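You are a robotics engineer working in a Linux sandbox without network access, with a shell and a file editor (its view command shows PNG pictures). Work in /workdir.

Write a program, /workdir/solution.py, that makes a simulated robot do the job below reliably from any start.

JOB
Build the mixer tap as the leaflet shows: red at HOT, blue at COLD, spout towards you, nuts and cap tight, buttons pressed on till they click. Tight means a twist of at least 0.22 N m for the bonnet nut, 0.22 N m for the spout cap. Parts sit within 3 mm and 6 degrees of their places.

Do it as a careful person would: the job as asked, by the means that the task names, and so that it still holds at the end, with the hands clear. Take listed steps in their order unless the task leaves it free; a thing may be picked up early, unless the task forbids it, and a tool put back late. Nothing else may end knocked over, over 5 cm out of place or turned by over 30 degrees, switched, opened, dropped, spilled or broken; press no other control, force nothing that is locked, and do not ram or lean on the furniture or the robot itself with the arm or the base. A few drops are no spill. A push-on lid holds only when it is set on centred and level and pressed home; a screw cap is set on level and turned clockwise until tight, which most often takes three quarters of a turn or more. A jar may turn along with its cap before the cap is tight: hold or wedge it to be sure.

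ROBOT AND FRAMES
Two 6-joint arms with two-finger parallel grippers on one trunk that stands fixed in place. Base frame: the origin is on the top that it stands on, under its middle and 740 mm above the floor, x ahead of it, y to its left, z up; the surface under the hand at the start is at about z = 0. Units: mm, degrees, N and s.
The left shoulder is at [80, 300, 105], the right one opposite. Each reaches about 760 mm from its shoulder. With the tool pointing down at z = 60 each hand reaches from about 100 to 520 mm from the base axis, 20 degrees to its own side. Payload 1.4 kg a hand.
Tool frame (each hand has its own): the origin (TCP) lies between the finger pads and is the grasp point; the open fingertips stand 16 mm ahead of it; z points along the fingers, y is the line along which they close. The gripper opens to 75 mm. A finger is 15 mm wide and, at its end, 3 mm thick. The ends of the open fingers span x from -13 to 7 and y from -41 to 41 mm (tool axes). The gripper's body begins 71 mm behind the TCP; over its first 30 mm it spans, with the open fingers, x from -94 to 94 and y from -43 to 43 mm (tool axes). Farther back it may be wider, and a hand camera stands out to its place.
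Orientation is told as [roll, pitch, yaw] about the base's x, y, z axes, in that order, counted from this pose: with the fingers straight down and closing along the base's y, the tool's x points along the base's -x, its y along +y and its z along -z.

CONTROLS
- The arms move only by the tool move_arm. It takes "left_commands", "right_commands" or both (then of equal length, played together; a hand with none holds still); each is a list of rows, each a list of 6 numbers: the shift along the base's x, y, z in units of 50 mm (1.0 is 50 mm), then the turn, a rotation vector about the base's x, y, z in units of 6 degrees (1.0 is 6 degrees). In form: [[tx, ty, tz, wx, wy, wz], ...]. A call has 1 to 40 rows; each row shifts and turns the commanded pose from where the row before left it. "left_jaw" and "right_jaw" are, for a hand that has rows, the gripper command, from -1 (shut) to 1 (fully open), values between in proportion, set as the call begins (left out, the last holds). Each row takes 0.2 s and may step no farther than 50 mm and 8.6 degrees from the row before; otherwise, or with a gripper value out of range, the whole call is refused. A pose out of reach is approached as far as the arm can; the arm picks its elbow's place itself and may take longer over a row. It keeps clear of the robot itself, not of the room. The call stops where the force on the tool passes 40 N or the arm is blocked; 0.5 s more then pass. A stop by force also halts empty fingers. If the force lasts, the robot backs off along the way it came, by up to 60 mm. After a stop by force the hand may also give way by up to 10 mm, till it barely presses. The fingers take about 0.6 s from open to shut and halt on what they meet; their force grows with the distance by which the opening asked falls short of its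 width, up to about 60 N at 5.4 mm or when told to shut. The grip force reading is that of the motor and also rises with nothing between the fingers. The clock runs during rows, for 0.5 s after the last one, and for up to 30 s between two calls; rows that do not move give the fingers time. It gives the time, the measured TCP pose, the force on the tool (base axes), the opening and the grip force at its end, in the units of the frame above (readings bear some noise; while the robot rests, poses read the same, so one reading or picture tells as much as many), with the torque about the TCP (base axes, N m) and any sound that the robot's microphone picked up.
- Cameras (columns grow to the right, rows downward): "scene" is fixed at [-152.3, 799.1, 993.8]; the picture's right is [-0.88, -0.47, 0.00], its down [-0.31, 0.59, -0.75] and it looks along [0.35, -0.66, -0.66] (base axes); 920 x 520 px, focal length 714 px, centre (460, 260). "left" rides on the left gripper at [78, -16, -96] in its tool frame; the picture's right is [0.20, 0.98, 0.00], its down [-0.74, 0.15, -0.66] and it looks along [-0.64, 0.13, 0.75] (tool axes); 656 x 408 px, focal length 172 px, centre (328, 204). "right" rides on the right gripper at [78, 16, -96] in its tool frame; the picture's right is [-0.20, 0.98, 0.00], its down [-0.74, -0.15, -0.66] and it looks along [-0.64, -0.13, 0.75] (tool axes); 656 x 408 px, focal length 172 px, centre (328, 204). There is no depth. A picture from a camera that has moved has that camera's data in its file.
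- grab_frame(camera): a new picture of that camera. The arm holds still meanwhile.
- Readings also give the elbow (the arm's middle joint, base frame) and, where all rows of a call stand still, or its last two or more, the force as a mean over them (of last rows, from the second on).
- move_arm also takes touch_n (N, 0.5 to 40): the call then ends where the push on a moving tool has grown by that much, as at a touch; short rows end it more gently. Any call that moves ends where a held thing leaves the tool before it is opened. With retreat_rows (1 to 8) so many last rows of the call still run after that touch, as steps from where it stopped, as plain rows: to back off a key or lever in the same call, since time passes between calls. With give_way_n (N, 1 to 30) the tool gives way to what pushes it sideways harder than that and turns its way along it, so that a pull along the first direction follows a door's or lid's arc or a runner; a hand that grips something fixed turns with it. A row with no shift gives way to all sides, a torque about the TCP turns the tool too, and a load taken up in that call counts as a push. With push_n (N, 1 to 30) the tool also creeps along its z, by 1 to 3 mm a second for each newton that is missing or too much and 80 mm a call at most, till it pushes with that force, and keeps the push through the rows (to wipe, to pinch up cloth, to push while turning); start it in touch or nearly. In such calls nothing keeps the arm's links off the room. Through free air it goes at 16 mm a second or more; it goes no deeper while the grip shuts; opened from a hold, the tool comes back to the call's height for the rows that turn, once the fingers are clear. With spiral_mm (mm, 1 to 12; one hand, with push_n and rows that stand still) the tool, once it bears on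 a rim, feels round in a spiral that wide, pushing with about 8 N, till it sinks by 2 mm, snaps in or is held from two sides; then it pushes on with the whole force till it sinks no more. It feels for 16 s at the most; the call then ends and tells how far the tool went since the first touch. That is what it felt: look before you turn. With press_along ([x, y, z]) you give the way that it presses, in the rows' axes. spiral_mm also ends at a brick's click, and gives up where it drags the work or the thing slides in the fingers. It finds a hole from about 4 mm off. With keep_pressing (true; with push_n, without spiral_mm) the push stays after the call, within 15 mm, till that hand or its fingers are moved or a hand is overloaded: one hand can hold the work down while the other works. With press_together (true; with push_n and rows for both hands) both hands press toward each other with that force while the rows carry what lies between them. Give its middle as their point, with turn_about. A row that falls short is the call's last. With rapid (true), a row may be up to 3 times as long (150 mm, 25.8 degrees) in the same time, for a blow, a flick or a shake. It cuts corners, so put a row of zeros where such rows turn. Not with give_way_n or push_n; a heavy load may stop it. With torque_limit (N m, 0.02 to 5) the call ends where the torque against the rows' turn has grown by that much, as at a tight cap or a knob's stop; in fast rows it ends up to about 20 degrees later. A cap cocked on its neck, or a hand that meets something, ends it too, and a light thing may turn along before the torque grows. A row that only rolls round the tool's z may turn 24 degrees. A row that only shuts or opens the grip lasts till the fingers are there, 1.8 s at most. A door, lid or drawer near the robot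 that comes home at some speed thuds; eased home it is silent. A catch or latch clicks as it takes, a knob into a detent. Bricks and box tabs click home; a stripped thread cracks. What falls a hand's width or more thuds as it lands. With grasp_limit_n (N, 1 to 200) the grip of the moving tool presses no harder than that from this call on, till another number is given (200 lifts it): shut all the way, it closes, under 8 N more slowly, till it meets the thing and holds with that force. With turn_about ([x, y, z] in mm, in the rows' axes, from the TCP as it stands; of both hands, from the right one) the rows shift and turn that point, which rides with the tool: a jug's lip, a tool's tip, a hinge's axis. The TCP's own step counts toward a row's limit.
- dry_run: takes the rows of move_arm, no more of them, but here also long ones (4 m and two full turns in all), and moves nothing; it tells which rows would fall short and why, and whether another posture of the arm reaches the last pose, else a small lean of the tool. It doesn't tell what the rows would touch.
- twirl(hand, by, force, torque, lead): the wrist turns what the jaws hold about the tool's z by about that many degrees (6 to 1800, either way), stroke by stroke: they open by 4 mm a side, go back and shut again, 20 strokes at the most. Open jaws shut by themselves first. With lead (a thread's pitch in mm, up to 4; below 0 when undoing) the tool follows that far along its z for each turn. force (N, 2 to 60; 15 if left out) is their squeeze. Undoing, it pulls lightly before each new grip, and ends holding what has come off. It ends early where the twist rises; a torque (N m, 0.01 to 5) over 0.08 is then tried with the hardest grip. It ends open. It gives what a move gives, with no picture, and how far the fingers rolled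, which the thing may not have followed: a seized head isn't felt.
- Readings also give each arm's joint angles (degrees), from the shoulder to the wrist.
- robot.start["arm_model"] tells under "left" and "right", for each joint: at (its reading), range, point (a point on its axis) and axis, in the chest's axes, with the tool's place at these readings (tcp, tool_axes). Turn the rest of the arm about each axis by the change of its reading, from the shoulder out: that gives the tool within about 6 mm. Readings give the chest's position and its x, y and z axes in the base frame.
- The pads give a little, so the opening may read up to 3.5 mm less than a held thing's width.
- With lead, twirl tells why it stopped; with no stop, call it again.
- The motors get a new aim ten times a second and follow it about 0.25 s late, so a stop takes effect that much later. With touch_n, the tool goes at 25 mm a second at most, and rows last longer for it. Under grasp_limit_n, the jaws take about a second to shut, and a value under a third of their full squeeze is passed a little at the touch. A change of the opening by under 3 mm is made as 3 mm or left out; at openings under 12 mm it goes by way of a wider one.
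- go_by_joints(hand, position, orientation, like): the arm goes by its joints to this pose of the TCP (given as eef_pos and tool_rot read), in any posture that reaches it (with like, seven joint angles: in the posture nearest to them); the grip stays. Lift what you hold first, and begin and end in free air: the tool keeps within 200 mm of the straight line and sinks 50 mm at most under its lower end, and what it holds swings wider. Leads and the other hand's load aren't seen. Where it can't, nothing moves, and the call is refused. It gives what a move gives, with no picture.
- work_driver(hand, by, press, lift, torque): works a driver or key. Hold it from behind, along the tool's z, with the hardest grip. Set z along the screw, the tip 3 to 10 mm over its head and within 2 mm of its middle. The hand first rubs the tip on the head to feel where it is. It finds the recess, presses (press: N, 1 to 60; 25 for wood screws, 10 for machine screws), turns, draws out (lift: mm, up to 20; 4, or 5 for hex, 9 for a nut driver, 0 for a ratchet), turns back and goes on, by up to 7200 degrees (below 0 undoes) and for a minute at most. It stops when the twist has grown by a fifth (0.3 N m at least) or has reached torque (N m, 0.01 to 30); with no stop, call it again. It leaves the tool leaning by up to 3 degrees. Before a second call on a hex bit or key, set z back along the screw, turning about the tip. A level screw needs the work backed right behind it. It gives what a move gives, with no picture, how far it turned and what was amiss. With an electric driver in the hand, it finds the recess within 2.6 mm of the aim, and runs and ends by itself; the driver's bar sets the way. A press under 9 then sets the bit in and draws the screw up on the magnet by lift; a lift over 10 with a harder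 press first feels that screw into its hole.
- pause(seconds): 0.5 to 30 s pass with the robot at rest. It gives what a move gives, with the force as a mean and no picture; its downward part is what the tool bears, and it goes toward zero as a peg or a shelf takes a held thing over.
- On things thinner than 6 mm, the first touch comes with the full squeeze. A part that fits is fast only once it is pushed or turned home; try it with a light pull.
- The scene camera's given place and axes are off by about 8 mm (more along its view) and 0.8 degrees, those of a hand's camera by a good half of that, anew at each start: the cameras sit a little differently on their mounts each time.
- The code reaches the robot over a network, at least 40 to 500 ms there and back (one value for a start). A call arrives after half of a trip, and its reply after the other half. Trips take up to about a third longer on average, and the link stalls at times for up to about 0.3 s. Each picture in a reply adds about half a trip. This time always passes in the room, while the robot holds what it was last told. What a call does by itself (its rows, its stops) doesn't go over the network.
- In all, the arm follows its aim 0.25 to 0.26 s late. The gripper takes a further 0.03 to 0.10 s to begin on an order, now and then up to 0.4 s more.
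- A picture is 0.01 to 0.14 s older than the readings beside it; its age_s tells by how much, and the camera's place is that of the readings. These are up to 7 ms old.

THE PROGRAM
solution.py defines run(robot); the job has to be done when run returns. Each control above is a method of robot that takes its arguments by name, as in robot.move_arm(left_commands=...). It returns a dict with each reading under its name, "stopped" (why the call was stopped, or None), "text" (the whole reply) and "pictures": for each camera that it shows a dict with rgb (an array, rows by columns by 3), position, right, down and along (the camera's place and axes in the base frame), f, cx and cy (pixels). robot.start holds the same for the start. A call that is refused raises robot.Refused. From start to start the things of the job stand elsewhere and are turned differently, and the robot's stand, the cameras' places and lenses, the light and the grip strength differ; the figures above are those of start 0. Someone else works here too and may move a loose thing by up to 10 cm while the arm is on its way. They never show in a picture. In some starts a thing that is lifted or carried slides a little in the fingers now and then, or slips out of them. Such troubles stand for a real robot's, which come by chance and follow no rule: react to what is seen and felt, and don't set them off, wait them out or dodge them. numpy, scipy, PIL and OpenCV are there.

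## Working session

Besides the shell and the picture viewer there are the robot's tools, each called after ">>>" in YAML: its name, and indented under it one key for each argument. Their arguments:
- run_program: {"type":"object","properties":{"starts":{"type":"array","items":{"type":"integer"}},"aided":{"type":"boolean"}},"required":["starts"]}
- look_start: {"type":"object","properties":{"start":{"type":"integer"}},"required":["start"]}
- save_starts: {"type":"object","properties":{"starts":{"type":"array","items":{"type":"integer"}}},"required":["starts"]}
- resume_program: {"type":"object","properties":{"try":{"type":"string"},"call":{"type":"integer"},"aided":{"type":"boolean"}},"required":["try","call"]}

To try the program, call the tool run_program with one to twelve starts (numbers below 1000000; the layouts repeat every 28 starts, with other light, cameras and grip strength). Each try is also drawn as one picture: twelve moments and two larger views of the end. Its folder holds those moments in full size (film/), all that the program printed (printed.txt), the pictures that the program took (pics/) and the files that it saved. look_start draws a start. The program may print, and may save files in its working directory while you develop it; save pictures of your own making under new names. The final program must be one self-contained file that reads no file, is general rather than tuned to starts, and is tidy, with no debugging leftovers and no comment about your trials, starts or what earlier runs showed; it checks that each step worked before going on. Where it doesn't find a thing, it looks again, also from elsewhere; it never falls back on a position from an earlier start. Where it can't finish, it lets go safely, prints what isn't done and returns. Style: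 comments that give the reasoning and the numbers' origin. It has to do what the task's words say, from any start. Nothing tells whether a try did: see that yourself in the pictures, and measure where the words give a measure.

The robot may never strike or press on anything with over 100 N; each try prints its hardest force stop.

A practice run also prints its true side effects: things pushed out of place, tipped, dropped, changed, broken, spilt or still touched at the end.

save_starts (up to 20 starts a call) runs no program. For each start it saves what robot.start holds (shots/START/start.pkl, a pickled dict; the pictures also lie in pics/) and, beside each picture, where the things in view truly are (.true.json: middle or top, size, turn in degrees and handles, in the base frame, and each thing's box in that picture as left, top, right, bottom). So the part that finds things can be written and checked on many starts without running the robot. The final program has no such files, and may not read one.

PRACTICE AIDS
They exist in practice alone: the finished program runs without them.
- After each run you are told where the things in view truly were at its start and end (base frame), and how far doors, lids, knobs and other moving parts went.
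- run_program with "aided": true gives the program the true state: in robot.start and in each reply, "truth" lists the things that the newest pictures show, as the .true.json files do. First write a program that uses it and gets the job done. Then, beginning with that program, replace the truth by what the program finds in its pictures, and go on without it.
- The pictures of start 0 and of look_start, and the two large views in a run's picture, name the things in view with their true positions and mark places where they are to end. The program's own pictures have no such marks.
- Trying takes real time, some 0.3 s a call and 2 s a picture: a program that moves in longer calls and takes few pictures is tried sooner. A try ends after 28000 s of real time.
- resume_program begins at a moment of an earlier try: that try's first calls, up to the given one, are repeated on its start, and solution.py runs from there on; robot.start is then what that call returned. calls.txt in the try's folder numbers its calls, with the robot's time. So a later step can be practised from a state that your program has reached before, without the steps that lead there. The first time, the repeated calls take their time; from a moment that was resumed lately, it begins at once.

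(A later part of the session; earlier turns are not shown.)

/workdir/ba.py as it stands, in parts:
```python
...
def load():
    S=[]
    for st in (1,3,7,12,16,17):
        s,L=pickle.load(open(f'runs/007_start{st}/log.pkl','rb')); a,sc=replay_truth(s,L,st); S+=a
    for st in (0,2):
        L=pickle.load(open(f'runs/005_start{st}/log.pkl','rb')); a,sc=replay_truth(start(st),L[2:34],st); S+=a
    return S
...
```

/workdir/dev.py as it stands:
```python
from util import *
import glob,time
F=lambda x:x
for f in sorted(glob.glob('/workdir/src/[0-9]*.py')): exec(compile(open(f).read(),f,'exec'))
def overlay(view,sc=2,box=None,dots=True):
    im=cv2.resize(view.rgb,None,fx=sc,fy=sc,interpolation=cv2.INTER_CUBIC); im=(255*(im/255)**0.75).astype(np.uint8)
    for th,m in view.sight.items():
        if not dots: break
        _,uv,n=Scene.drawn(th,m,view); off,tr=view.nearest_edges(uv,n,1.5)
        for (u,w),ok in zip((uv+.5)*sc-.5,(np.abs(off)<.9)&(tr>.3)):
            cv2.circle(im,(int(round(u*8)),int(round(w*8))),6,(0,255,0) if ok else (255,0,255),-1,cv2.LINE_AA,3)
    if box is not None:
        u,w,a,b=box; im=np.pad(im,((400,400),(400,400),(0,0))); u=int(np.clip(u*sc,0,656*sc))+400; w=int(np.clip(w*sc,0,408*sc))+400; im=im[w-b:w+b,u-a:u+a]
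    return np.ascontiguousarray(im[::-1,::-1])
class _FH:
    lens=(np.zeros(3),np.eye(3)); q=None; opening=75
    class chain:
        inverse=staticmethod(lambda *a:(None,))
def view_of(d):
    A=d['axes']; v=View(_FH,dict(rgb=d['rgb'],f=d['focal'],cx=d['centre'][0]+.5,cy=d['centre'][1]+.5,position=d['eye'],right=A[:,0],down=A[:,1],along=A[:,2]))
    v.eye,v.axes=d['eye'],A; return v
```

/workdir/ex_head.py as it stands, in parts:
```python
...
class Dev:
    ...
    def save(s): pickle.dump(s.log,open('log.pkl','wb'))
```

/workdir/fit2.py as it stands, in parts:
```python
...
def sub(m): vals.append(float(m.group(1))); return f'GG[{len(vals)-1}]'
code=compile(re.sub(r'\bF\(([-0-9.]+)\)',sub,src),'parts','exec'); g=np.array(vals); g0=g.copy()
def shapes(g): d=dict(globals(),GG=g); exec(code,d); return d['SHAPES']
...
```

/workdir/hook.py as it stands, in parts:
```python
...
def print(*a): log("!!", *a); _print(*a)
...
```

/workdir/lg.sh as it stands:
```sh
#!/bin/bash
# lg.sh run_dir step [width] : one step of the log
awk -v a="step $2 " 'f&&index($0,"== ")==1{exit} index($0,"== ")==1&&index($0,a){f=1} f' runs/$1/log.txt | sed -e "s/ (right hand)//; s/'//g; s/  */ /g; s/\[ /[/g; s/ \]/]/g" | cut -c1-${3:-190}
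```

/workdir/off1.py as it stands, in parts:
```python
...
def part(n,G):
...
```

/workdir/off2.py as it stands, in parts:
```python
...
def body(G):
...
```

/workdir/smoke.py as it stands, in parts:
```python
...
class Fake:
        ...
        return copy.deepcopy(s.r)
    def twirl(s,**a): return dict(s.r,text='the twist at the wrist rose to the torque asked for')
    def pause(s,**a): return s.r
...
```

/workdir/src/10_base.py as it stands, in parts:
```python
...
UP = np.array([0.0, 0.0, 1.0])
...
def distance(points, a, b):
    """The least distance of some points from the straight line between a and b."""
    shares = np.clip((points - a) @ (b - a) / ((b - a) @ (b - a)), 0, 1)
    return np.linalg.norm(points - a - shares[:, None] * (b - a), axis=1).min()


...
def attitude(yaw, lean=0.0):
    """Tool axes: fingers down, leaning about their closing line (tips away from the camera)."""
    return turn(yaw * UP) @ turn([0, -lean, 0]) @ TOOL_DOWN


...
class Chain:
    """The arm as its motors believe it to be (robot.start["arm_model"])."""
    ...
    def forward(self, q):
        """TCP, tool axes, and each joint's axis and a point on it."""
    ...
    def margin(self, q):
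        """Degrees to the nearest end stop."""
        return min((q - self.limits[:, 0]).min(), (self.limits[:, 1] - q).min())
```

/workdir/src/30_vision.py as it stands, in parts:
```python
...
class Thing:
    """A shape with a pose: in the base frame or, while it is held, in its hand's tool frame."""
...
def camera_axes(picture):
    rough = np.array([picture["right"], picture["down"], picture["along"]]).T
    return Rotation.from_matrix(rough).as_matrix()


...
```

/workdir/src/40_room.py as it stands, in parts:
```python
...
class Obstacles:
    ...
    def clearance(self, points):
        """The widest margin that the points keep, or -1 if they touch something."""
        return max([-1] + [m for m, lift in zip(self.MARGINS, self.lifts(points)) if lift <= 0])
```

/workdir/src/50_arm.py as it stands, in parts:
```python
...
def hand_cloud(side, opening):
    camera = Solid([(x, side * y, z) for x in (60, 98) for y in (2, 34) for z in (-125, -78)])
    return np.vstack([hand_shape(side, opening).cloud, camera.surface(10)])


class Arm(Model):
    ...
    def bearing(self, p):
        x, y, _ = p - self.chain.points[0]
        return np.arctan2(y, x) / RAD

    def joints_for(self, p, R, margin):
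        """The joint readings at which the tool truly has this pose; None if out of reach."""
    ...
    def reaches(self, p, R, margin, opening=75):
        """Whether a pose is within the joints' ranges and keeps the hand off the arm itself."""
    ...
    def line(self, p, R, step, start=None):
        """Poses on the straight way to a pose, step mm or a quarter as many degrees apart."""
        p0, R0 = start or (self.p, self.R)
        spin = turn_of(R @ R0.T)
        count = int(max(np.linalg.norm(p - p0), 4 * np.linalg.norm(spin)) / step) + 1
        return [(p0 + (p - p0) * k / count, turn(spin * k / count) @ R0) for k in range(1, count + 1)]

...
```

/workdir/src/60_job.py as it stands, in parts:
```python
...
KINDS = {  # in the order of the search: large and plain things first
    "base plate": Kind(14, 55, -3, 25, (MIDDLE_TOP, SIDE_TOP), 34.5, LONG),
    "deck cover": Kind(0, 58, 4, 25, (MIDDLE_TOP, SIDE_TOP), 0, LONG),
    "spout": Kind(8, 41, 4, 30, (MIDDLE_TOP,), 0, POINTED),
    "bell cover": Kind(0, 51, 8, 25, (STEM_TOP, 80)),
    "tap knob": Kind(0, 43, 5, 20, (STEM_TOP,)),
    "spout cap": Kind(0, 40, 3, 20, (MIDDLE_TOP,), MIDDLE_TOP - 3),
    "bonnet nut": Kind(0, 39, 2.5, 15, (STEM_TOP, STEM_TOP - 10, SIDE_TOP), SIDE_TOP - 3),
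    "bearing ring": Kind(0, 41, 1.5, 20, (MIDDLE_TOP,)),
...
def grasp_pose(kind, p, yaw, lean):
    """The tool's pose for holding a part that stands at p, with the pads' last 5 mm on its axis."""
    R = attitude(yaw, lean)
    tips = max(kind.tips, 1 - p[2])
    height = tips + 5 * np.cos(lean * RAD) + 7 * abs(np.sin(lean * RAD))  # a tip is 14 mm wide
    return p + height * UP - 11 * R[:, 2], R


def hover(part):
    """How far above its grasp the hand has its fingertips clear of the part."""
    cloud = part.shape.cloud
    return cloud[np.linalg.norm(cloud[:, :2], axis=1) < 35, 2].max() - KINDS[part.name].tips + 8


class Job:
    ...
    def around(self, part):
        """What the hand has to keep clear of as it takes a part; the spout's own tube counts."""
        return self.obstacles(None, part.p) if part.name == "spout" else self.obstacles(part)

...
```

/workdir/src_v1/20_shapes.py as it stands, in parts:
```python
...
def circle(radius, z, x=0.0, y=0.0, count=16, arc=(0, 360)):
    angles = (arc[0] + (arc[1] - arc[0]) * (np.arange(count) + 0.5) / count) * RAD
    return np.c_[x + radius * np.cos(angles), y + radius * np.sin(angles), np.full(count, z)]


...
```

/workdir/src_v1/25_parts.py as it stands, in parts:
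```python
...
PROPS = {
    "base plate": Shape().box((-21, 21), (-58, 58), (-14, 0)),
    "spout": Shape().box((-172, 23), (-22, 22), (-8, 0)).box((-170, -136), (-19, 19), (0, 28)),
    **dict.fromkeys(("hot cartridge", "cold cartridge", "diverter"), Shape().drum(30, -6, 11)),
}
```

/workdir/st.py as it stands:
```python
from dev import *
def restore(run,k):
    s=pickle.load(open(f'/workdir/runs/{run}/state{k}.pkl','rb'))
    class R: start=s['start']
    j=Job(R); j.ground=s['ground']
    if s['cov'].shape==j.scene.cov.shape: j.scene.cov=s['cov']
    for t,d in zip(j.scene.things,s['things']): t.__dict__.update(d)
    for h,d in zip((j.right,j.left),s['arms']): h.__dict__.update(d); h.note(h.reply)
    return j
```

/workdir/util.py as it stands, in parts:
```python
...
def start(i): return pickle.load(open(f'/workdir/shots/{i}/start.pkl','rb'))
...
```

```bash
cd /workdir && sq() { sed -e 's/{hand: right, by: \([0-9]*\), force: 25, torque: 0.35, lead: 2}/by\1/; s/ sw [-0-9.]*//; s/ hd [-0-9.]*//; s/bonnet nut/nut/g; s/fingers rolled/rolled/; s/the twist at the wrist/twist/; s/mount.tighten//'; }; for s in 44 32; do for k in 6 7; do if ./lg.sh 014_start$s $k | grep -q '!!'; then ./lg.sh 014_start$s $k 330 | grep -v settle | sq | awk '/let_go/{f=1} f' | grep -vE "approach" | cut -c1-200 | head -34; fi; done; done
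```

```text
 365 #232 r place/let_go 4 {right_jaw: 0.31} tcp [-0.2 99.9 86.4] F [-0.2 -0.2 -1.2] w 49.1 g 0.1
 366 #233 r place/withdraw 5 tcp [-0.4 99.9 110.3] F [-0.5 -0.4 -1.3] w 49.1 g 0.0
 LOOK 89 mount/place nut sup 0.83 at [-0.1 99.8 70.7] tilt [-0.1 -0.1] 
 407 #243 r  0 by360 tcp [1. 104.2 96.] F [-0.7 -0.4 0.2] w 58.2 g 0.1 rolled: 360.0 strokes: 3
 LOOK 92  nut sup 0.83 at [-0.2 99.9 69.3] tilt [-0.1 0.1] 
 440 #247 r  0 by360 tcp [1.8 103.9 93.1] F [0.4 1.5 -0.1] w 58.0 g 0.0 rolled: 360.0 strokes: 3
 LOOK 93  nut sup 0.88 at [-0.2 100. 67.7] tilt [0. -0.] 
 491 #252 r  0 by360 tcp [1.9 97.3 95.9] F [1.2 0.8 2.3] w 9.0 g 16.3 stopped: the force on the tool passed its limit at 40 N (the readings are from after the stop) rolled: 304.0 strokes: 4
 LOOK 94  nut sup 0.8 at [-0.1 99.6 66.4] tilt [0. -0.1] 
 525 #257 r  0 by360 tcp [-2.1 102.1 97.7] F [2.3 -0.3 1.2] w 16.6 g 0.1 rolled: 360.0 strokes: 5
 LOOK 95  nut sup 0.68 at [-0.1 100.2 66.1] tilt [-0.1 -0.] 
 567 #262 r  0 by360 tcp [0.2 98.1 104.3] F [0.6 0.6 -0.9] w 16.6 g 0.0 rolled: 360.0 strokes: 4
 LOOK 96  nut sup 0.73 at [0.1 100.1 66.5] tilt [0.1 -0.1] 
 610 #267 r  0 by360 tcp [1.4 101.8 102.] F [0.9 -0.2 -0.5] w 35.7 g 0.1 rolled: 360.0 strokes: 3
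 LOOK 97  nut sup 0.83 at [0.1 100.3 66.4] tilt [-0. -0.1] 
 650 #272 r  0 by360 tcp [0.1 100.5 103.] F [1.4 0.6 -0.2] w 16.6 g 0.1 rolled: 360.0 strokes: 4
 LOOK 98  nut sup 0.7 at [0.2 100.1 66.3] tilt [0.1 -0.1] 
 693 #277 r  0 by360 tcp [-0.7 101.6 104.4] F [1.2 1.2 0.5] w 16.6 g 0.1 rolled: 360.0 strokes: 4
 LOOK 99  nut sup 0.63 at [0.1 100.1 66.1] tilt [-0. -0.2] 
 741 #282 r  0 by360 tcp [-0. 101.1 99.4] F [-0.2 -0.5 0.8] w 36.8 g 0.0 rolled: 360.0 strokes: 5
 LOOK 100  nut sup 0.72 at [0. 100.1 66.2] tilt [-0. -0.] 
!! Trouble: the nut does not get tight.
 773 #292 r  0 by360 tcp [-1.1 97.7 87.4] F [-0.5 -1.4 -0.7] w 57.8 g 0.0 rolled: 92.0 strokes: 3 stopped: twist rose to the torque asked for
 LOOK 103  nut sup 0.81 at [-0.2 99.9 66.] tilt [0. -0.1] 
 789 #296 r  0 by90 tcp [-1.4 99.1 83.9] F [1.4 0.5 1.4] w 57.3 g 0.0 rolled: 1.0 strokes: 2 stopped: twist rose to the torque asked for
 LOOK 104  nut sup 0.77 at [-0.1 99.9 66.1] tilt [0. -0.] 
 791 #298 r tighten/withdraw 5 tcp [-0.6 98.7 103.8] F [0.8 0.4 -0.9] w 57.3 g 0.2
 380 #244 r place/let_go 4 {right_jaw: 0.31} tcp [0.7 101.4 86.4] F [0.3 0. 0.4] w 49.2 g 0.0
 382 #245 r place/withdraw 5 tcp [0.5 101.1 109.8] F [0.9 0.4 -0.4] w 49.2 g 0.1
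 LOOK 93 mount/place nut sup 0.72 at [-0.2 99.8 70.9] tilt [-0.1 -0.2] 
 424 #252 r  0 by360 tcp [-1.9 98.9 96.7] F [-0.3 0.5 0.5] w 57.6 g 0.1 rolled: 360.0 strokes: 3
 LOOK 96  nut sup 0.82 at [-0.3 100. 69.2] tilt [-0.1 -0.2] 
 466 #257 r  0 by360 tcp [-0.2 101.1 94.5] F [-0.2 0. 0.9] w 57.1 g 0.1 rolled: 360.0 strokes: 3
 LOOK 97  nut sup 0.8 at [-0.2 100. 67.7] tilt [-0. -0.2] 
 505 #262 r  0 by360 tcp [0.5 101. 96.4] F [-0.3 -1.3 -0.6] w 25.0 g 0.1 rolled: 270.0 strokes: 3 stopped: the grip shut on nothing
 LOOK 98  nut sup 0.8 at [0.1 99.9 66.1] tilt [-0.1 -0.1] {base plate: 0.09}
 544 #267 r  0 by360 tcp [-0.1 100.4 102.7] F [-1. 0.8 0.7] w 35.8 g 0.1 rolled: 360.0 strokes: 5
 LOOK 99  nut sup 0.8 at [0.4 100.2 66.3] tilt [0.1 -0.] 
 577 #272 r  0 by360 tcp [-0.3 102.3 105.4] F [2.1 0.4 0.7] w 15.8 g 0.1 rolled: 360.0 strokes: 3
 LOOK 100  nut sup 0.69 at [0.2 100.3 66.2] tilt [0. 0.1] 
 624 #277 r  0 by360 tcp [-1.3 98.8 105.3] F [-0.5 -0.3 0.] w 36.7 g 0.1 rolled: 360.0 strokes: 5
 LOOK 101  nut sup 0.71 at [0.1 100.3 66.2] tilt [0. 0.] 
 656 #282 r  0 by360 tcp [-0.7 100. 104.1] F [1.9 -0.8 0.3] w 15.8 g 0.1 rolled: 360.0 strokes: 3
 LOOK 102  nut sup 0.69 at [0.2 100.3 66.2] tilt [-0. 0.] 
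 688 #287 r  0 by360 tcp [-1.6 100.7 105.3] F [-0.5 -0.8 -0.5] w 15.8 g 0.1 rolled: 360.0 strokes: 3
 LOOK 103  nut sup 0.7 at [0. 100.4 65.9] tilt [-0. -0.] 
 739 #292 r  0 by360 tcp [-0.1 96.9 105.7] F [1.1 0.6 -0.5] w 36.5 g 0.1 rolled: 360.0 strokes: 5
 LOOK 104  nut sup 0.71 at [0. 100.2 66.3] tilt [-0.1 -0.2] 
!! Trouble: the nut does not get tight.
 766 #300 r  0 by360 tcp [-1.8 99.4 85.4] F [-0.5 -0.3 0.] w 58.3 g 0.0 rolled: 74.0 strokes: 3 stopped: twist rose to the torque asked for
 LOOK 107  nut sup 0.8 at [-0.1 100.2 65.9] tilt [-0. -0.] 
 786 #305 r  0 by90 tcp [1.2 99. 84.1] F [-0.1 0.2 0.1] w 58.6 g 0.0 rolled: 3.0 strokes: 2 stopped: twist rose to the torque asked for
 LOOK 108  nut sup 0.72 at [0. 100.2 65.9] tilt [-0. -0.1] {base plate: 0.38}
 788 #307 r tighten/withdraw 5 tcp [-0.1 99.2 104.2] F [0.8 -0.3 -1.5] w 58.6 g 0.0
 824 #336 r place/let_go 4 {right_jaw: 0.31} tcp [0.1 -99.3 86.9] F [-0.2 0.6 -0.1] w 49.2 g 0.1
 826 #337 r place/withdraw 5 tcp [-0.7 -99.3 109.2] F [-0.7 -0.8 -0.1] w 49.2 g 0.1
 LOOK 120 mount/place nut sup 0.77 at [-0.2 -99.7 70.7] tilt [-0. -0.1] 
 874 #348 r  0 by360 tcp [-3.2 -100.8 94.3] F [-0.9 0.4 -0.2] w 58.1 g 0.1 rolled: 360.0 strokes: 4
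 LOOK 123  nut sup 0.77 at [-0.2 -100. 68.9] tilt [-0. 0.] 
 914 #353 r  0 by360 tcp [0. -100.2 98.1] F [0.4 0.2 -0.3] w 8.9 g 27.9 rolled: 320.0 strokes: 3 stopped: the grip shut on nothing
 LOOK 124  nut sup 0.81 at [-0. -100.2 67.5] tilt [0.2 -0.] 
 938 #358 r  0 by360 tcp [-4. -98.5 102.] F [-1. 0. -0.9] w 16.8 g 0.0 rolled: 360.0 strokes: 3
 LOOK 125  nut sup 0.78 at [0.2 -100. 67.4] tilt [0. 0.] 
 992 #363 r  0 by360 tcp [-2.9 -100. 108.3] F [0.1 -0.8 0.4] w 36.5 g 0.0 rolled: 360.0 strokes: 5
 LOOK 126  nut sup 0.74 at [0.1 -99.9 67.] tilt [0. 0.] {base plate: 0.21}
!! Trouble: the right hand was stopped on its way (stopped in row 3: the force on the tool passed its limit at 42 N (the readings are from after the stop); the commanded pose is now the measured one).
 1042 #376 r  0 by360 tcp [-6.5 -97.1 93.8] F [0.5 0.4 0.2] w 58.1 g 0.2 rolled: 360.0 strokes: 3
 LOOK 129  nut sup 0.71 at [-0.2 -99.6 66.3] tilt [0.1 0.] 
 1072 #381 r  0 by360 tcp [0. -101.1 91.] F [1. 1.6 0.4] w 57.4 g 0.1 rolled: 72.0 strokes: 3 stopped: twist rose to the torque asked for
 LOOK 130  nut sup 0.78 at [-0.2 -100.2 66.1] tilt [0.1 0.] 
 1090 #386 r  0 by90 tcp [0.5 -100.4 86.2] F [0.7 0.3 -0.4] w 57.1 g 0.0 rolled: 0.0 strokes: 2 stopped: twist rose to the torque asked for
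 LOOK 131  nut sup 0.86 at [-0.1 -100.1 66.1] tilt [0. 0.1] 
 1092 #388 r tighten/withdraw 5 tcp [-1.7 -101.8 104.1] F [0.7 0.6 -0.8] w 57.1 g 0.0
```

```bash
cd /workdir && ./lg.sh 014_start34 0 170 | head -14; ./lg.sh 014_start39 18 220 | head -12;  ./lg.sh 014_start42 17 220 | head -8; ./lg.sh 014_start37 18 220 | head -5; grep -h "PLAN right \(spout cap\|bearing\)" runs/014*/log.txt | sed 's/  */ /g' | sort -u | cut -c12-
```

```text
== base plate 0.0 step 0 call 32 real 69s
 PLAN right base plate [360. 111.3 13.9] [33.9 10. 0.7 89.5]
 66 #33 r approach/travel 24 {right_jaw: 1.0} tcp [34. 305.2 36.7] F [-1.4 -1.8 -1.1] w 75.0 g 0.0
 LOOK 16 take/approach base plate sup 0.85 at [36.4 305.3 13.9] tilt [0. 0.] hd 90.7 sw 0.23 
 68 #35 r take/approach 3 tcp [39.5 312. 30.5] F [-1.2 -1.4 -0.1] w 75.0 g 0.0
 LOOK 17 take/approach base plate sup 0.67 at [36.4 305.3 13.8] tilt [0. 0.] hd 90.7 sw 0.24 
 70 #37 r approach/settle 3 tcp [43.2 317.4 29.] F [-1.5 -1.2 -0.2] w 75.0 g 0.0
 72 #38 r approach/settle 3 tcp [44.5 317.6 29.8] F [-1.6 -1.7 -0.2] w 75.0 g 0.2
 73 #39 r approach/settle 4 tcp [42.3 316. 25.4] F [1.2 1. -0.4] w 75.0 g 0.1
 76 #40 r place/take 5 {grasp_limit_n: 40, right_jaw: -1.0} tcp [42.4 316.5 26.1] F [-1. -0.1 0.] w 54.4 g 38.1
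!! Trouble: the right hand cannot reach [366. 123. 31.].
!! Trouble: the right hand cannot reach [367. 112. 51.].
!! Trouble: the right hand cannot reach [367. 112. 51.].
!! Trouble: the right hand cannot reach [367. 112. 51.].
== spout cap 0.0 step 18 call 680 real 1666s
 PLAN right spout cap [140.9 -385.8 -0.2] [15.4 0. -90. 30.]
 1330 #681 r approach/travel 22 {right_jaw: 0.33} tcp [-195. -168.3 69.7] F [17. 8.7 2.1] w 50.2 g 0.1 the right forearm leant on something, up to 101 N hardest press of base, trunk or arm so far: 76 N stopped in row 18:
!! Trouble: the right hand was stopped on its way (stopped in row 18: the arm was blocked; the commanded pose is now the measured one).
 PLAN right spout cap [140.9 -385.8 -0.2] [16.2 -5. 15. 90.]
!! Trouble: the right hand finds no way to [142. -386. 43.].
 PLAN right spout cap [140.9 -385.8 -0.2] [20.4 0. -90. 30.]
 1335 #682 r approach/travel 13 {right_jaw: 0.33} tcp [-198.2 -193.5 141.7] F [1. 0.8 0.2] w 51.0 g 0.0 right hand out of reach, approached as far as the arm can: row 3 (row 3: joint 4 at its end (1 is at the shoulder); 
!! Trouble: the right hand was stopped on its way (out of reach).
 PLAN right spout cap [140.9 -385.8 -0.2] [21.2 -5. 15. 90.]
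!! Trouble: the right hand finds no way to [142. -386. 43.].
 PLAN right spout cap [140.9 -385.8 -0.2] [23.4 -15. 45. 105.]
== bearing ring 0.0 step 17 call 620 real 1382s
 PLAN right bearing ring [157.8 -299.7 -0.] None
 PLAN left bearing ring [157.8 -299.7 -0.] [30.7 35. -75. -60.]
 PLAN right bearing ring [157.8 -299.7 -0.] None
 1140 #621 r travel/park 12 tcp [-95.1 -110. 161.2] F [-0.9 0.1 -0.8] w 51.4 g 0.0
 1149 #622 l approach/travel 37 {left_jaw: 0.36} tcp [-142.7 -77.9 128.5] F [-2.4 22.9 17.5] w 51.5 g 5.7 left hand out of reach, approached as far as the arm can: row 31 (row 31: the arm would meet the other arm; short 
!! Trouble: the left hand was stopped on its way (out of reach).
 PLAN right bearing ring [157.8 -299.7 -0.] None
== spout cap 0.0 step 18 call 667 real 1387s
 PLAN right spout cap [148.7 -329.6 -0.4] None
 PLAN left spout cap [148.7 -329.6 -0.4] None
 PLAN right spout cap [148.7 -329.6 -0.4] None
!! Trouble: neither hand can take the spout cap.
 bearing ring [ 157.8 -299.7 -0. ] None
 bearing ring [ 165.4 -224.2 -0.1] [45.8 0. 0. 30. ]
 bearing ring [ 166.3 -338.9 -0. ] [ 10.4 0. -60. 0. ]
 bearing ring [ 166.6 -188.8 -0. ] [45.5 0. 15. 30. ]
 bearing ring [ 166.7 -242.5 -0. ] [45.4 0. 0. 15. ]
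 bearing ring [ 166.9 -213.9 -0.1] [22.3 0. 15. 30. ]
 bearing ring [ 169.1 -215. -0.1] [45.1 0. 15. 15. ]
 bearing ring [ 177.2 -205.8 -0.1] [45.2 0. 15. 30. ]
 bearing ring [ 178.3 -203.8 -0.1] [45.2 0. 15. 15. ]
 bearing ring [ 180.8 -226.1 -0.1] [45.6 0. 0. 30. ]
 bearing ring [ 193.6 -269.7 0. ] [ 32.5 20. -15. 15. ]
 bearing ring [ 200.4 -270.3 -0.1] [46.4 0. 60. 30. ]
 bearing ring [ 210.8 -295.2 0.1] [ 15.8 0. -120. 15. ]
 bearing ring [ 224.5 -349.2 0.1] [ 8.3 0. -30. 15. ]
 bearing ring [ 238.9 -390. 0.3] [ 8.3 0. -15. 15. ]
 bearing ring [ 239.1 -387.4 0.1] [ 8.2 0. -15. 15. ]
 bearing ring [ 242.2 -327.2 0.2] [ 13.8 0. -90. 15. ]
 bearing ring [ 243. -358.3 0.3] [ 11.8 0. -60. 15. ]
 bearing ring [ 253.5 -358.7 0.3] [ 13.4 0. -90. 15. ]
 bearing ring [ 258.3 -376.5 0.2] [ 10.1 0. -15. 15. ]
 spout cap [ 140.9 -385.8 -0.2] [ 15.4 0. -90. 30. ]
 spout cap [ 140.9 -385.8 -0.2] [ 20.4 0. -90. 30. ]
 spout cap [ 140.9 -385.8 -0.2] [ 23.4 -15. 45. 105. ]
 spout cap [ 140.9 -385.8 -0.2] [ 25.4 0. -90. 30. ]
 spout cap [ 140.9 -385.8 -0.2] [ 28.4 -15. 45. 105. ]
 spout cap [ 140.9 -385.8 -0.2] [16.2 -5. 15. 90. ]
 spout cap [ 140.9 -385.8 -0.2] [21.2 -5. 15. 90. ]
 spout cap [ 140.9 -385.8 -0.2] [26.2 -5. 15. 90. ]
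 spout cap [ 148.7 -329.6 -0.4] None
 spout cap [ 152.3 -406.3 -0.3] [10.8 0. 0. 0. ]
 spout cap [ 158.8 -316.4 -0.4] [ 12.6 -5. -60. 30. ]
 spout cap [ 164.6 -273.5 -0.5] [ 9.8 0. -30. 30. ]
 spout cap [ 197.1 -402.9 -0.6] [ 8.7 0. -15. 30. ]
 spout cap [ 210. -419.3 -0.2] [ 9.6 0. 0. 15. ]
 spout cap [ 273.5 -429.8 -0.2] [11.3 0. 0. 15. ]
 spout cap [ 286.6 -412.3 -0.2] [ 9. 0. 0. 30.]
```

```bash
cd /workdir && export OMP_NUM_THREADS=1 && cat >> st.py <<'EOF'
_restore0=restore
def restore(run,k):
    j=_restore0(run,k); s=pickle.load(open(f'/workdir/runs/{run}/state{k}.pkl','rb'))
    j.scene.props=[Thing('prop',PROPS[n],p,R) for n,p,R in s.get('props',[])]
    return j
EOF
cat > t7.py <<'EOF'
from st import *
np.set_printoptions(suppress=True,precision=1,linewidth=200)
j=restore('014_start34',0); a=j.right; print(a.chain.limits.T, '\n',a.chain.points)
for lean in (10,15,20,25):
    p,R=grasp_pose(KINDS['base plate'],j.parts[0].p,0.7,lean); print(lean,a.joints_for(p,R,0))
for run,k,name in (('014_start37',18,'spout cap'),('014_start42',17,'bearing ring')):
    j=restore(run,k); a=j.right; part=[t for t in j.parts if t.name==name and t.loose][0]; kind=KINDS[name]; ob=j.around(part)
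    print(run,part.p,a.bearing(part.p))
    for lean in (-30,-20,-10,0,10,20):
        row=''
        for yaw in range(-150,151,15):
            p,R=grasp_pose(kind,part.p,yaw,lean); op=kind.width+10; q=a.joints_for(p,R,-90)
            room=ob.clearance(hand_cloud(1,op)@R.T+p)
            if q is None: c='--'
            elif a.chain.margin(q)<3: c='j%d'%np.argmin(np.minimum(q-a.chain.limits[:,0],a.chain.limits[:,1]-q))
            elif not a.reaches(p,R,3,op): c='S.'
            elif not a.reaches(p+hover(part)*UP,R,3,op): c='H.'
            else: c='ok'
            row+=f'{c}{room:<3}'
        print(f'{lean:4}',row)
j=restore('014_start39',18); a=j.right
p=np.array([-195.,-168.3,69.7])+j.body.p
for yaw in (-70,-80,-90):
    q=a.joints_for(p,attitude(yaw,0),0); print(q); print(a.chain.forward(q)[3])
EOF
python3 t7.py; grep "#681" runs/014_start39/log.txt | cut -c100-600; grep -n "681" runs/014_start39/calls.txt | cut -c1-300 | head -3; ls runs/014_start39/film
```

```text
[[-148.  -88.    2.  -88.    2. -118.]
 [ 173.  118.  175.   88.  178.  118.]] 
 [[  59.9 -300.1   64.1]
 [  79.9 -300.   105. ]
 [ 190.7 -299.6  344.7]
 [ 441.5 -298.7  371.3]
 [ 481.6 -298.6  297.7]
 [ 442.4 -298.5  262. ]]
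10 [53.6 61.4 31.5 77.3 96.1 53.2]
15 [ 55.   54.6  44.3  68.4 100.2  54.2]
20 [ 56.5  49.8  53.2  61.5 104.5  55. ]
25 [ 58.1  46.   60.5  55.4 108.9  55.7]
014_start37 [ 148.7 -329.6   -0.4] -18.534660442906027
 -30 S.-1 S.-1 S.-1 S.-1 S.-1 S.-1 S.-1 ok-1 ok9  ok2  S.-1 S.-1 S.-1 S.-1 S.-1 S.-1 S.-1 S.-1 S.-1 S.-1 j3-1 
 -20 S.-1 S.-1 S.-1 S.-1 S.0  S.-1 S.-1 S.15 S.9  S.9  S.15 S.9  S.9  S.2  S.-1 S.-1 S.-1 S.-1 S.-1 S.-1 j3-1 
 -10 S.-1 S.-1 S.0  S.5  S.9  S.15 S.15 S.15 S.15 S.15 S.15 S.15 S.15 S.15 S.9  S.5  S.2  S.-1 S.-1 S.-1 j5-1 
   0 S.-1 S.2  S.5  S.5  S.9  S.9  S.15 S.15 S.15 S.15 S.15 S.15 S.15 S.9  S.5  S.5  S.5  S.-1 S.-1 j5-1 j52  
  10 j52  S.5  S.5  S.5  S.5  S.5  S.9  S.15 S.15 S.15 S.15 S.15 S.9  S.5  S.5  S.5  S.5  j55  j52  j55  j59  
  20 j59  j59  S.9  S.-1 S.-1 S.0  S.5  S.5  S.-1 S.-1 S.-1 S.-1 S.2  S.0  S.5  S.9  j59  j55  j59  j515 j515 
014_start42 [ 157.8 -299.7   -0. ] 0.2592486173639358
 -30 S.-1 S.-1 S.-1 S.-1 S.9  S.-1 S.5  S.0  ok-1 S.-1 S.-1 S.-1 S.-1 S.-1 S.-1 S.-1 S.-1 S.-1 S.-1 S.-1 S.-1 
 -20 S.-1 S.-1 S.-1 S.-1 S.9  S.15 S.15 S.9  S.5  S.5  S.9  S.5  S.-1 S.-1 S.-1 S.-1 S.-1 S.-1 S.-1 S.-1 S.-1 
 -10 S.-1 S.-1 S.0  S.5  S.9  S.9  S.15 S.15 S.15 S.15 S.15 S.15 S.-1 S.-1 S.-1 S.-1 S.-1 S.-1 S.0  S.-1 S.-1 
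   0 j5-1 S.-1 S.5  S.2  S.-1 S.-1 S.9  S.15 S.15 S.15 S.15 S.15 S.5  S.-1 S.-1 S.0  S.0  S.-1 S.5  S.-1 j5-1 
  10 j55  j55  j50  S.-1 S.-1 S.-1 S.5  S.9  S.15 S.15 S.15 S.15 S.9  S.2  S.5  S.5  S.9  S.2  S.5  j55  j59  
  20 j515 j50  j5-1 j5-1 S.-1 S.-1 S.2  S.5  S.9  S.-1 S.-1 S.-1 S.-1 S.5  S.2  S.2  S.9  S.15 j59  j515 j515 
[-44.4 -31.4 140.2  74.5  93.9  25.7]
[[  59.8 -300.1   64.1]
 [  74.1 -314.1  105. ]
 [ -24.1 -217.9  330.4]
 [ 155.3 -393.7  308.2]
 [ 180.4 -418.3  231.9]
 [ 149.1 -391.   199.2]]
[-47.3 -32.4 140.7  75.1  94.   32.8]
[[  59.8 -300.1   64.1]
 [  73.4 -314.8  105. ]
 [ -22.5 -210.8  327.9]
 [ 147.9 -395.6  308.3]
 [ 171.8 -421.4  232.1]
 [ 141.9 -392.7  199.3]]
[-50.1 -33.7 141.2  75.8  94.   40. ]
[[  59.8 -300.1   64.1]
 [  72.7 -315.4  105. ]
 [ -21.3 -203.2  324.7]
 [ 140.2 -396.2  308.4]
 [ 162.9 -423.2  232.2]
 [ 134.4 -393.1  199.3]]
w 50.2 g 0.1 the right forearm leant on something, up to 101 N hardest press of base, trunk or arm so far: 76 N stopped in row 18 (right hand): the arm was blocked
681:681 1330.5 s move_arm
00_0s.png
01_37s.png
02_91s.png
03_133s.png
04_192s.png
05_290s.png
06_400s.png
07_595s.png
08_861s.png
09_1008s.png
10_1189s.png
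11_1335s.png
```

View /workdir/runs/014_start39/film/11_1335s.png

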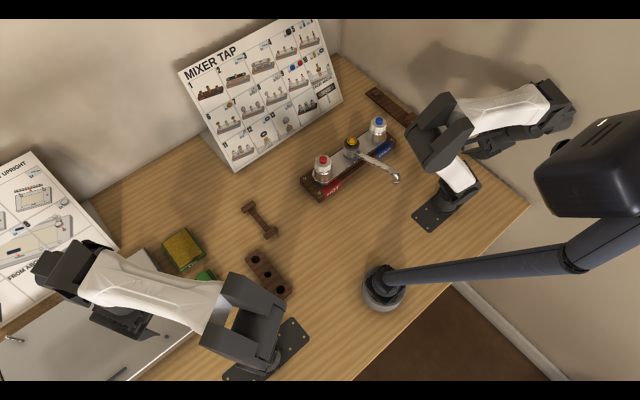

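```bash
cd /workdir && export OMP_NUM_THREADS=1 && cat > t8.py <<'EOF'
from dev import *
import pickle
st=pickle.load(open('shots/0/start.pkl','rb')); pic=st['pictures']['scene']
A=camera_axes(pic); eye=np.array(pic['position'])
ims=[]
for name in ('right','left'):
    ch=Chain(st['arm_model'][name],np.array(st['chest position'])); p,R,axes,pts=ch.forward(ch.home)
    def pr(P):
        l=(np.atleast_2d(P)-eye)@A; return l[:,:2]/l[:,2:]*pic['f']+(pic['cx'],pic['cy'])
    c=pr(pts[4])[0]; k=5 if name=='right' else 3.5; S=700
    M=np.array([[k,0,S/2-k*c[0]],[0,k,S/2-k*c[1]]]); im=cv2.warpAffine(pic['rgb'],M,(S,S),flags=cv2.INTER_CUBIC); im=(255*(im/255)**.55).astype(np.uint8)
    def d(P): return tuple(np.round(pr(P)[0]@M[:,:2].T+M[:,2]).astype(int))
    for a,b in zip(list(pts[2:]),list(pts[3:])+[p]): cv2.line(im,d(a),d(b),(0,255,0),1); cv2.circle(im,d(a),4,(0,255,0),-1)
    for s in (20,40,60,80):
        for P in (pts[4]+(s,0,0),pts[4]+(0,s,0),pts[3]+(0,s,0),pts[3]+(0,0,s)): cv2.circle(im,d(P),3,(255,0,0),-1)
    ims.append(im)
cv2.imwrite('v/a.png',np.hstack(ims)[...,::-1])
EOF
python3 t8.py
```

```text
(no output)
```

View /workdir/v/a.png

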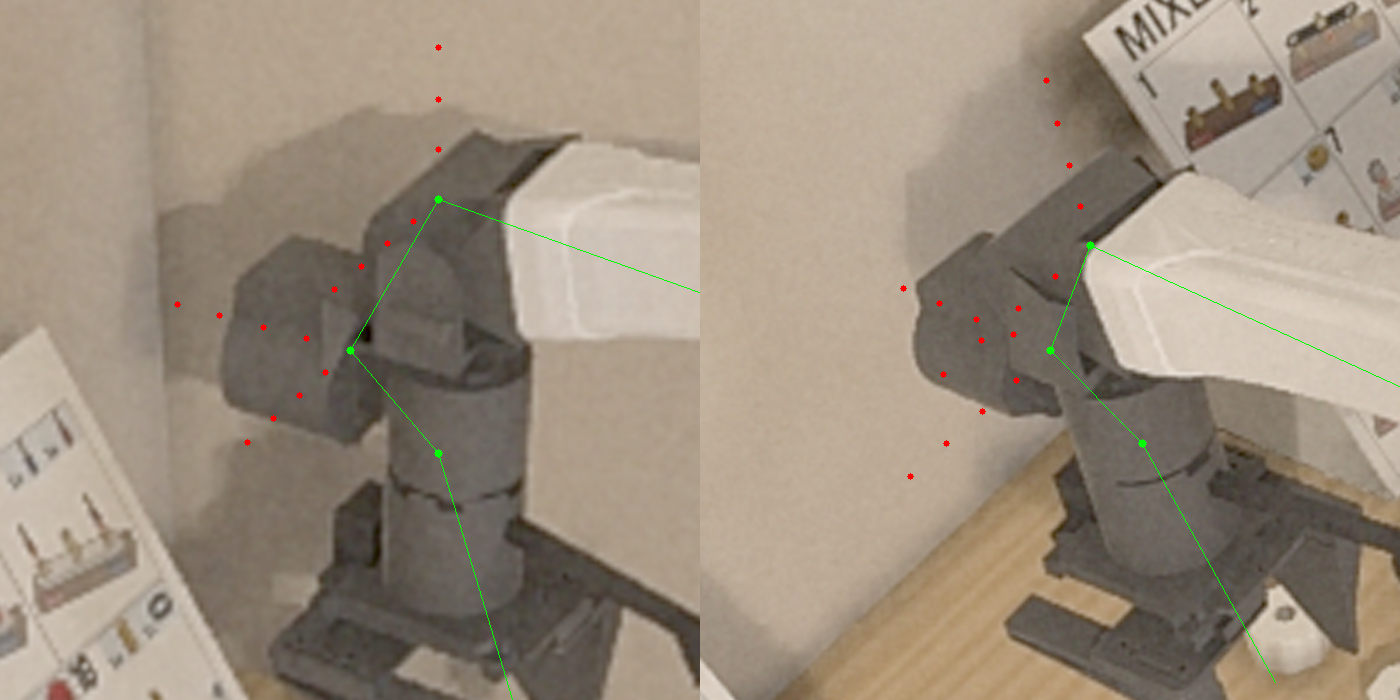

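```bash
cd /workdir && export OMP_NUM_THREADS=1 && cat ex6.py | head -50; ls runs/013_start0 runs/012_start0; cat > t7.py <<'EOF'
from st import *
np.set_printoptions(suppress=True,precision=1,linewidth=200)
for run,k,name in (('014_start37',18,'spout cap'),('014_start42',17,'bearing ring')):
    j=restore(run,k); a=j.right; part=[t for t in j.parts if t.name==name and t.loose][0]; kind=KINDS[name]; ob=j.around(part)
    print(run,part.p,a.bearing(part.p)); print('     '+''.join(f'{y:6}' for y in range(-105,76,15)))
    for lean in (-30,-20,-10,0,10):
        row=''
        for yaw in range(-105,76,15):
            p,R=grasp_pose(kind,part.p,yaw,lean); op=kind.width+10; q=a.joints_for(p,R,-90)
            at, tool, _, (_, sh, el, *_) = a.chain.forward(q); pts=hand_cloud(1,op)@tool.T+at
            row+=f' {distance(pts,sh*(1,1,0),sh):2.0f}/{distance(pts,sh,el):2.0f}'
        print(f'{lean:4} ',row)
    print(a.errors[:6],a.errors[18:23])
EOF
python3 t7.py
```

```text
import pickle
def run(robot):
    j=Job(robot); a=j.right; rng=np.random.default_rng(1); out=[]
    a.go(a.line(np.array([260.,-300,100]),attitude(0,0),30))
    p0,R0=a.read
    while len(out)<1500:
        r,b,z=rng.uniform(70,175),rng.uniform(-30,30),(rng.uniform(17,45) if rng.random()<.5 else rng.uniform(45,170))
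        p=np.array([60+r*np.cos(b*RAD),-300+r*np.sin(b*RAD),z]); yaw=b+rng.uniform(-117,117); lean=rng.choice([0,0,0,10,-10,-20,20])
        R=attitude(yaw,lean); q=a.joints_for(p,R,1)
        if q is None: continue
        pm=np.array([60+260*np.cos(b*RAD),-300+260*np.sin(b*RAD),min(z,100)])
        rows=[np.r_[(pm-p0)/50,turn_of(attitude(b,0)@R0.T)/6].tolist(),np.r_[0,0,0,turn_of(R@attitude(b,0).T)/6].tolist(),np.r_[(p-pm)/50,0,0,0].tolist()]
        try: t=robot.dry_run(right_commands=rows)['text']
        except Exception as e: t='EXC '+str(e)
        out.append((p,R,q,yaw-b,lean,t))
    pickle.dump(out,open('dry.pkl','wb'))
runs/012_start0:
calls.txt
dry.pkl
film
film.png
pics
printed.txt
solution.py

runs/013_start0:
calls.txt
dry.pkl
film
film.png
pics
printed.txt
solution.py
014_start37 [ 148.7 -329.6   -0.4] -18.534660442906027
       -105   -90   -75   -60   -45   -30   -15     0    15    30    45    60    75
 -30   39/47 49/59 51/71 52/63 56/48 56/36 53/29 50/26 45/19 45/28 48/41 42/48 32/41
 -20   35/39 41/49 49/60 50/63 52/44 38/26 31/15 29/11 28/11 34/29 42/41 35/43 29/34
 -10   31/35 34/39 43/48 50/59 44/43 25/23 13/ 3 12/ 1 14/11 27/27 38/42 29/34 27/32
   0   29/33 28/33 34/37 44/47 40/41 21/21  1/ 1  3/ 1  9/10 28/28 28/31 24/29 25/29
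  10   27/30 23/27 24/27 32/33 39/40 19/20  1/ 2  5/ 3 15/18 26/26 20/22 22/27 25/29
[ 0.5  0.3  0.6 -2.   0.6 -0.9] [-3.1  1.7  1.6  0.3 -1.1]
014_start42 [ 157.8 -299.7   -0. ] 0.2592486173639358
       -105   -90   -75   -60   -45   -30   -15     0    15    30    45    60    75
 -30   29/35 35/46 45/58 49/71 50/66 54/52 49/38 42/28 39/25 33/17 32/17 35/28 40/37
 -20   27/31 32/40 39/48 49/59 51/66 52/50 35/31 22/15 19/10 17/ 2 21/18 32/32 37/42
 -10   26/29 30/34 33/40 41/48 52/58 48/48 29/29 10/ 9  4/ 4  2/ 1 19/19 32/32 29/35
   0   25/27 29/32 28/32 33/38 42/46 46/46 27/28  7/ 7  3/ 5  4/ 3 19/22 31/33 23/27
  10   25/27 28/30 25/29 24/26 30/32 37/37 26/27  6/ 6  6/ 3 10/ 9 27/28 21/22 20/25
[-1.1  0.1  0.2  1.2 -1.  -3.8] [ 8.2  2.   0.6  0.1 -0.8]
```

```bash
cd /workdir && export OMP_NUM_THREADS=1 && cat > t9.py <<'EOF'
from st import *
import collections,re
np.set_printoptions(suppress=True,precision=1,linewidth=200)
D=pickle.load(open('runs/013_start0/dry.pkl','rb'))
st=pickle.load(open('shots/0/start.pkl','rb')); ch=Chain(st['arm_model']['right'],np.array(st['chest position']))
print(collections.Counter(re.sub(r'[-0-9.]+','#',t)[:150] for *_,t in D).most_common(6))
rows=[]
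for p,R,q,yaw,lean,t in D:
    at,tool,_,(_,sh,el,*_)=ch.forward(q); loc=hand_cloud(1,75); pts=loc@tool.T+at
    bad='short' in t and 'none' not in t.lower()[:60]
    cam=loc[:,0]>50
    rows.append((np.hypot(p[0]-60,p[1]+300),p[2],yaw,lean,distance(pts[~cam],sh*(1,1,0),sh),distance(pts[cam],sh*(1,1,0),sh),distance(pts[~cam],sh,el),distance(pts[cam],sh,el),'meet' in t or 'itself' in t))
X=np.array(rows,float); np.save('/tmp/dry.npy',X)
print(X[:,-1].mean())
for name,c,others in (('hand-sh',4,(X[:,5]>55)&(X[:,7]>25)&(X[:,6]>25)),('cam-sh',5,(X[:,4]>55)&(X[:,6]>25)),('cam-up',7,(X[:,4]>55)&(X[:,5]>55))):
    print(name,[(lo,int((m:=others&(X[:,c]>=lo)&(X[:,c]<lo+4)).sum()),int(X[m,-1].sum())) for lo in range(12,60,4)])
m=(X[:,0]<102)&(X[:,1]<45)&(X[:,-1]==0); print(X[m][np.argsort(X[m][:,0])][:30,:8])
EOF
python3 t9.py
```

```text
[('every row is in reach', 830), ("right hand would fall short: row # (row #: the arm would meet the robot's body; short by # mm and # degrees; no clear posture reaches the last pose fr", 669), ("right hand would fall short: row # (row #: the arm would meet the robot's body; short by # mm and # degrees; another posture of the arm reaches the la", 1)]
0.44666666666666666
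hand-sh [(12, 4, 4), (16, 3, 3), (20, 9, 9), (24, 33, 32), (28, 22, 21), (32, 36, 35), (36, 34, 34), (40, 43, 40), (44, 34, 19), (48, 40, 3), (52, 48, 1), (56, 28, 1)]
cam-sh [(12, 11, 11), (16, 11, 11), (20, 9, 9), (24, 18, 18), (28, 19, 19), (32, 19, 18), (36, 22, 20), (40, 15, 3), (44, 18, 5), (48, 17, 2), (52, 25, 1), (56, 12, 0)]
cam-up [(12, 2, 2), (16, 1, 0), (20, 1, 0), (24, 7, 0), (28, 3, 0), (32, 5, 0), (36, 8, 0), (40, 9, 0), (44, 7, 0), (48, 12, 0), (52, 19, 0), (56, 25, 0)]
[[ 80.1  32.  -43.6 -20.   28.7  55.4  55.3  52.1]
 [ 80.6  30.  -35.3 -10.   36.9  43.9  51.6  43.5]
 [ 83.   21.  -57.4 -20.   26.6  63.9  48.4  63.8]
 [ 84.2  35.7 -40.9 -20.   34.   58.2  59.1  52.6]
 [ 87.1  35.2 -30.8   0.   48.6  40.5  48.9  40.5]
 [ 91.5  26.4 -37.  -10.   45.3  51.4  59.3  51. ]
 [ 92.5  27.1 -38.    0.   47.   50.4  47.8  50.4]
 [ 96.8  31.8 -19.6 -20.   60.1  46.1  85.9  32.7]
 [ 96.9  23.9 -30.7 -10.   54.5  46.4  69.5  46.2]
 [ 97.6  34.7 -28.    0.   59.7  42.4  59.7  42.3]
 [ 98.3  26.3 -25.9 -10.   59.1  41.8  74.3  40.7]
 [ 98.4  24.7 -41.9   0.   48.8  58.   50.1  58.1]
 [ 99.4  22.8 -31.4   0.   58.3  46.7  59.8  46.9]
 [100.   30.  -56.9 -20.   43.1  78.7  56.5  77.8]
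 [100.3  21.6 -44.2 -20.   47.4  66.9  73.1  65. ]
 [100.6  21.8  61.4 -20.   43.2  45.3  53.6  44.8]
 [101.3  44.3 -42.2   0.   51.4  62.6  51.8  62.6]
 [101.8  20.2 -53.4 -10.   46.7  73.3  54.4  73.3]]
```

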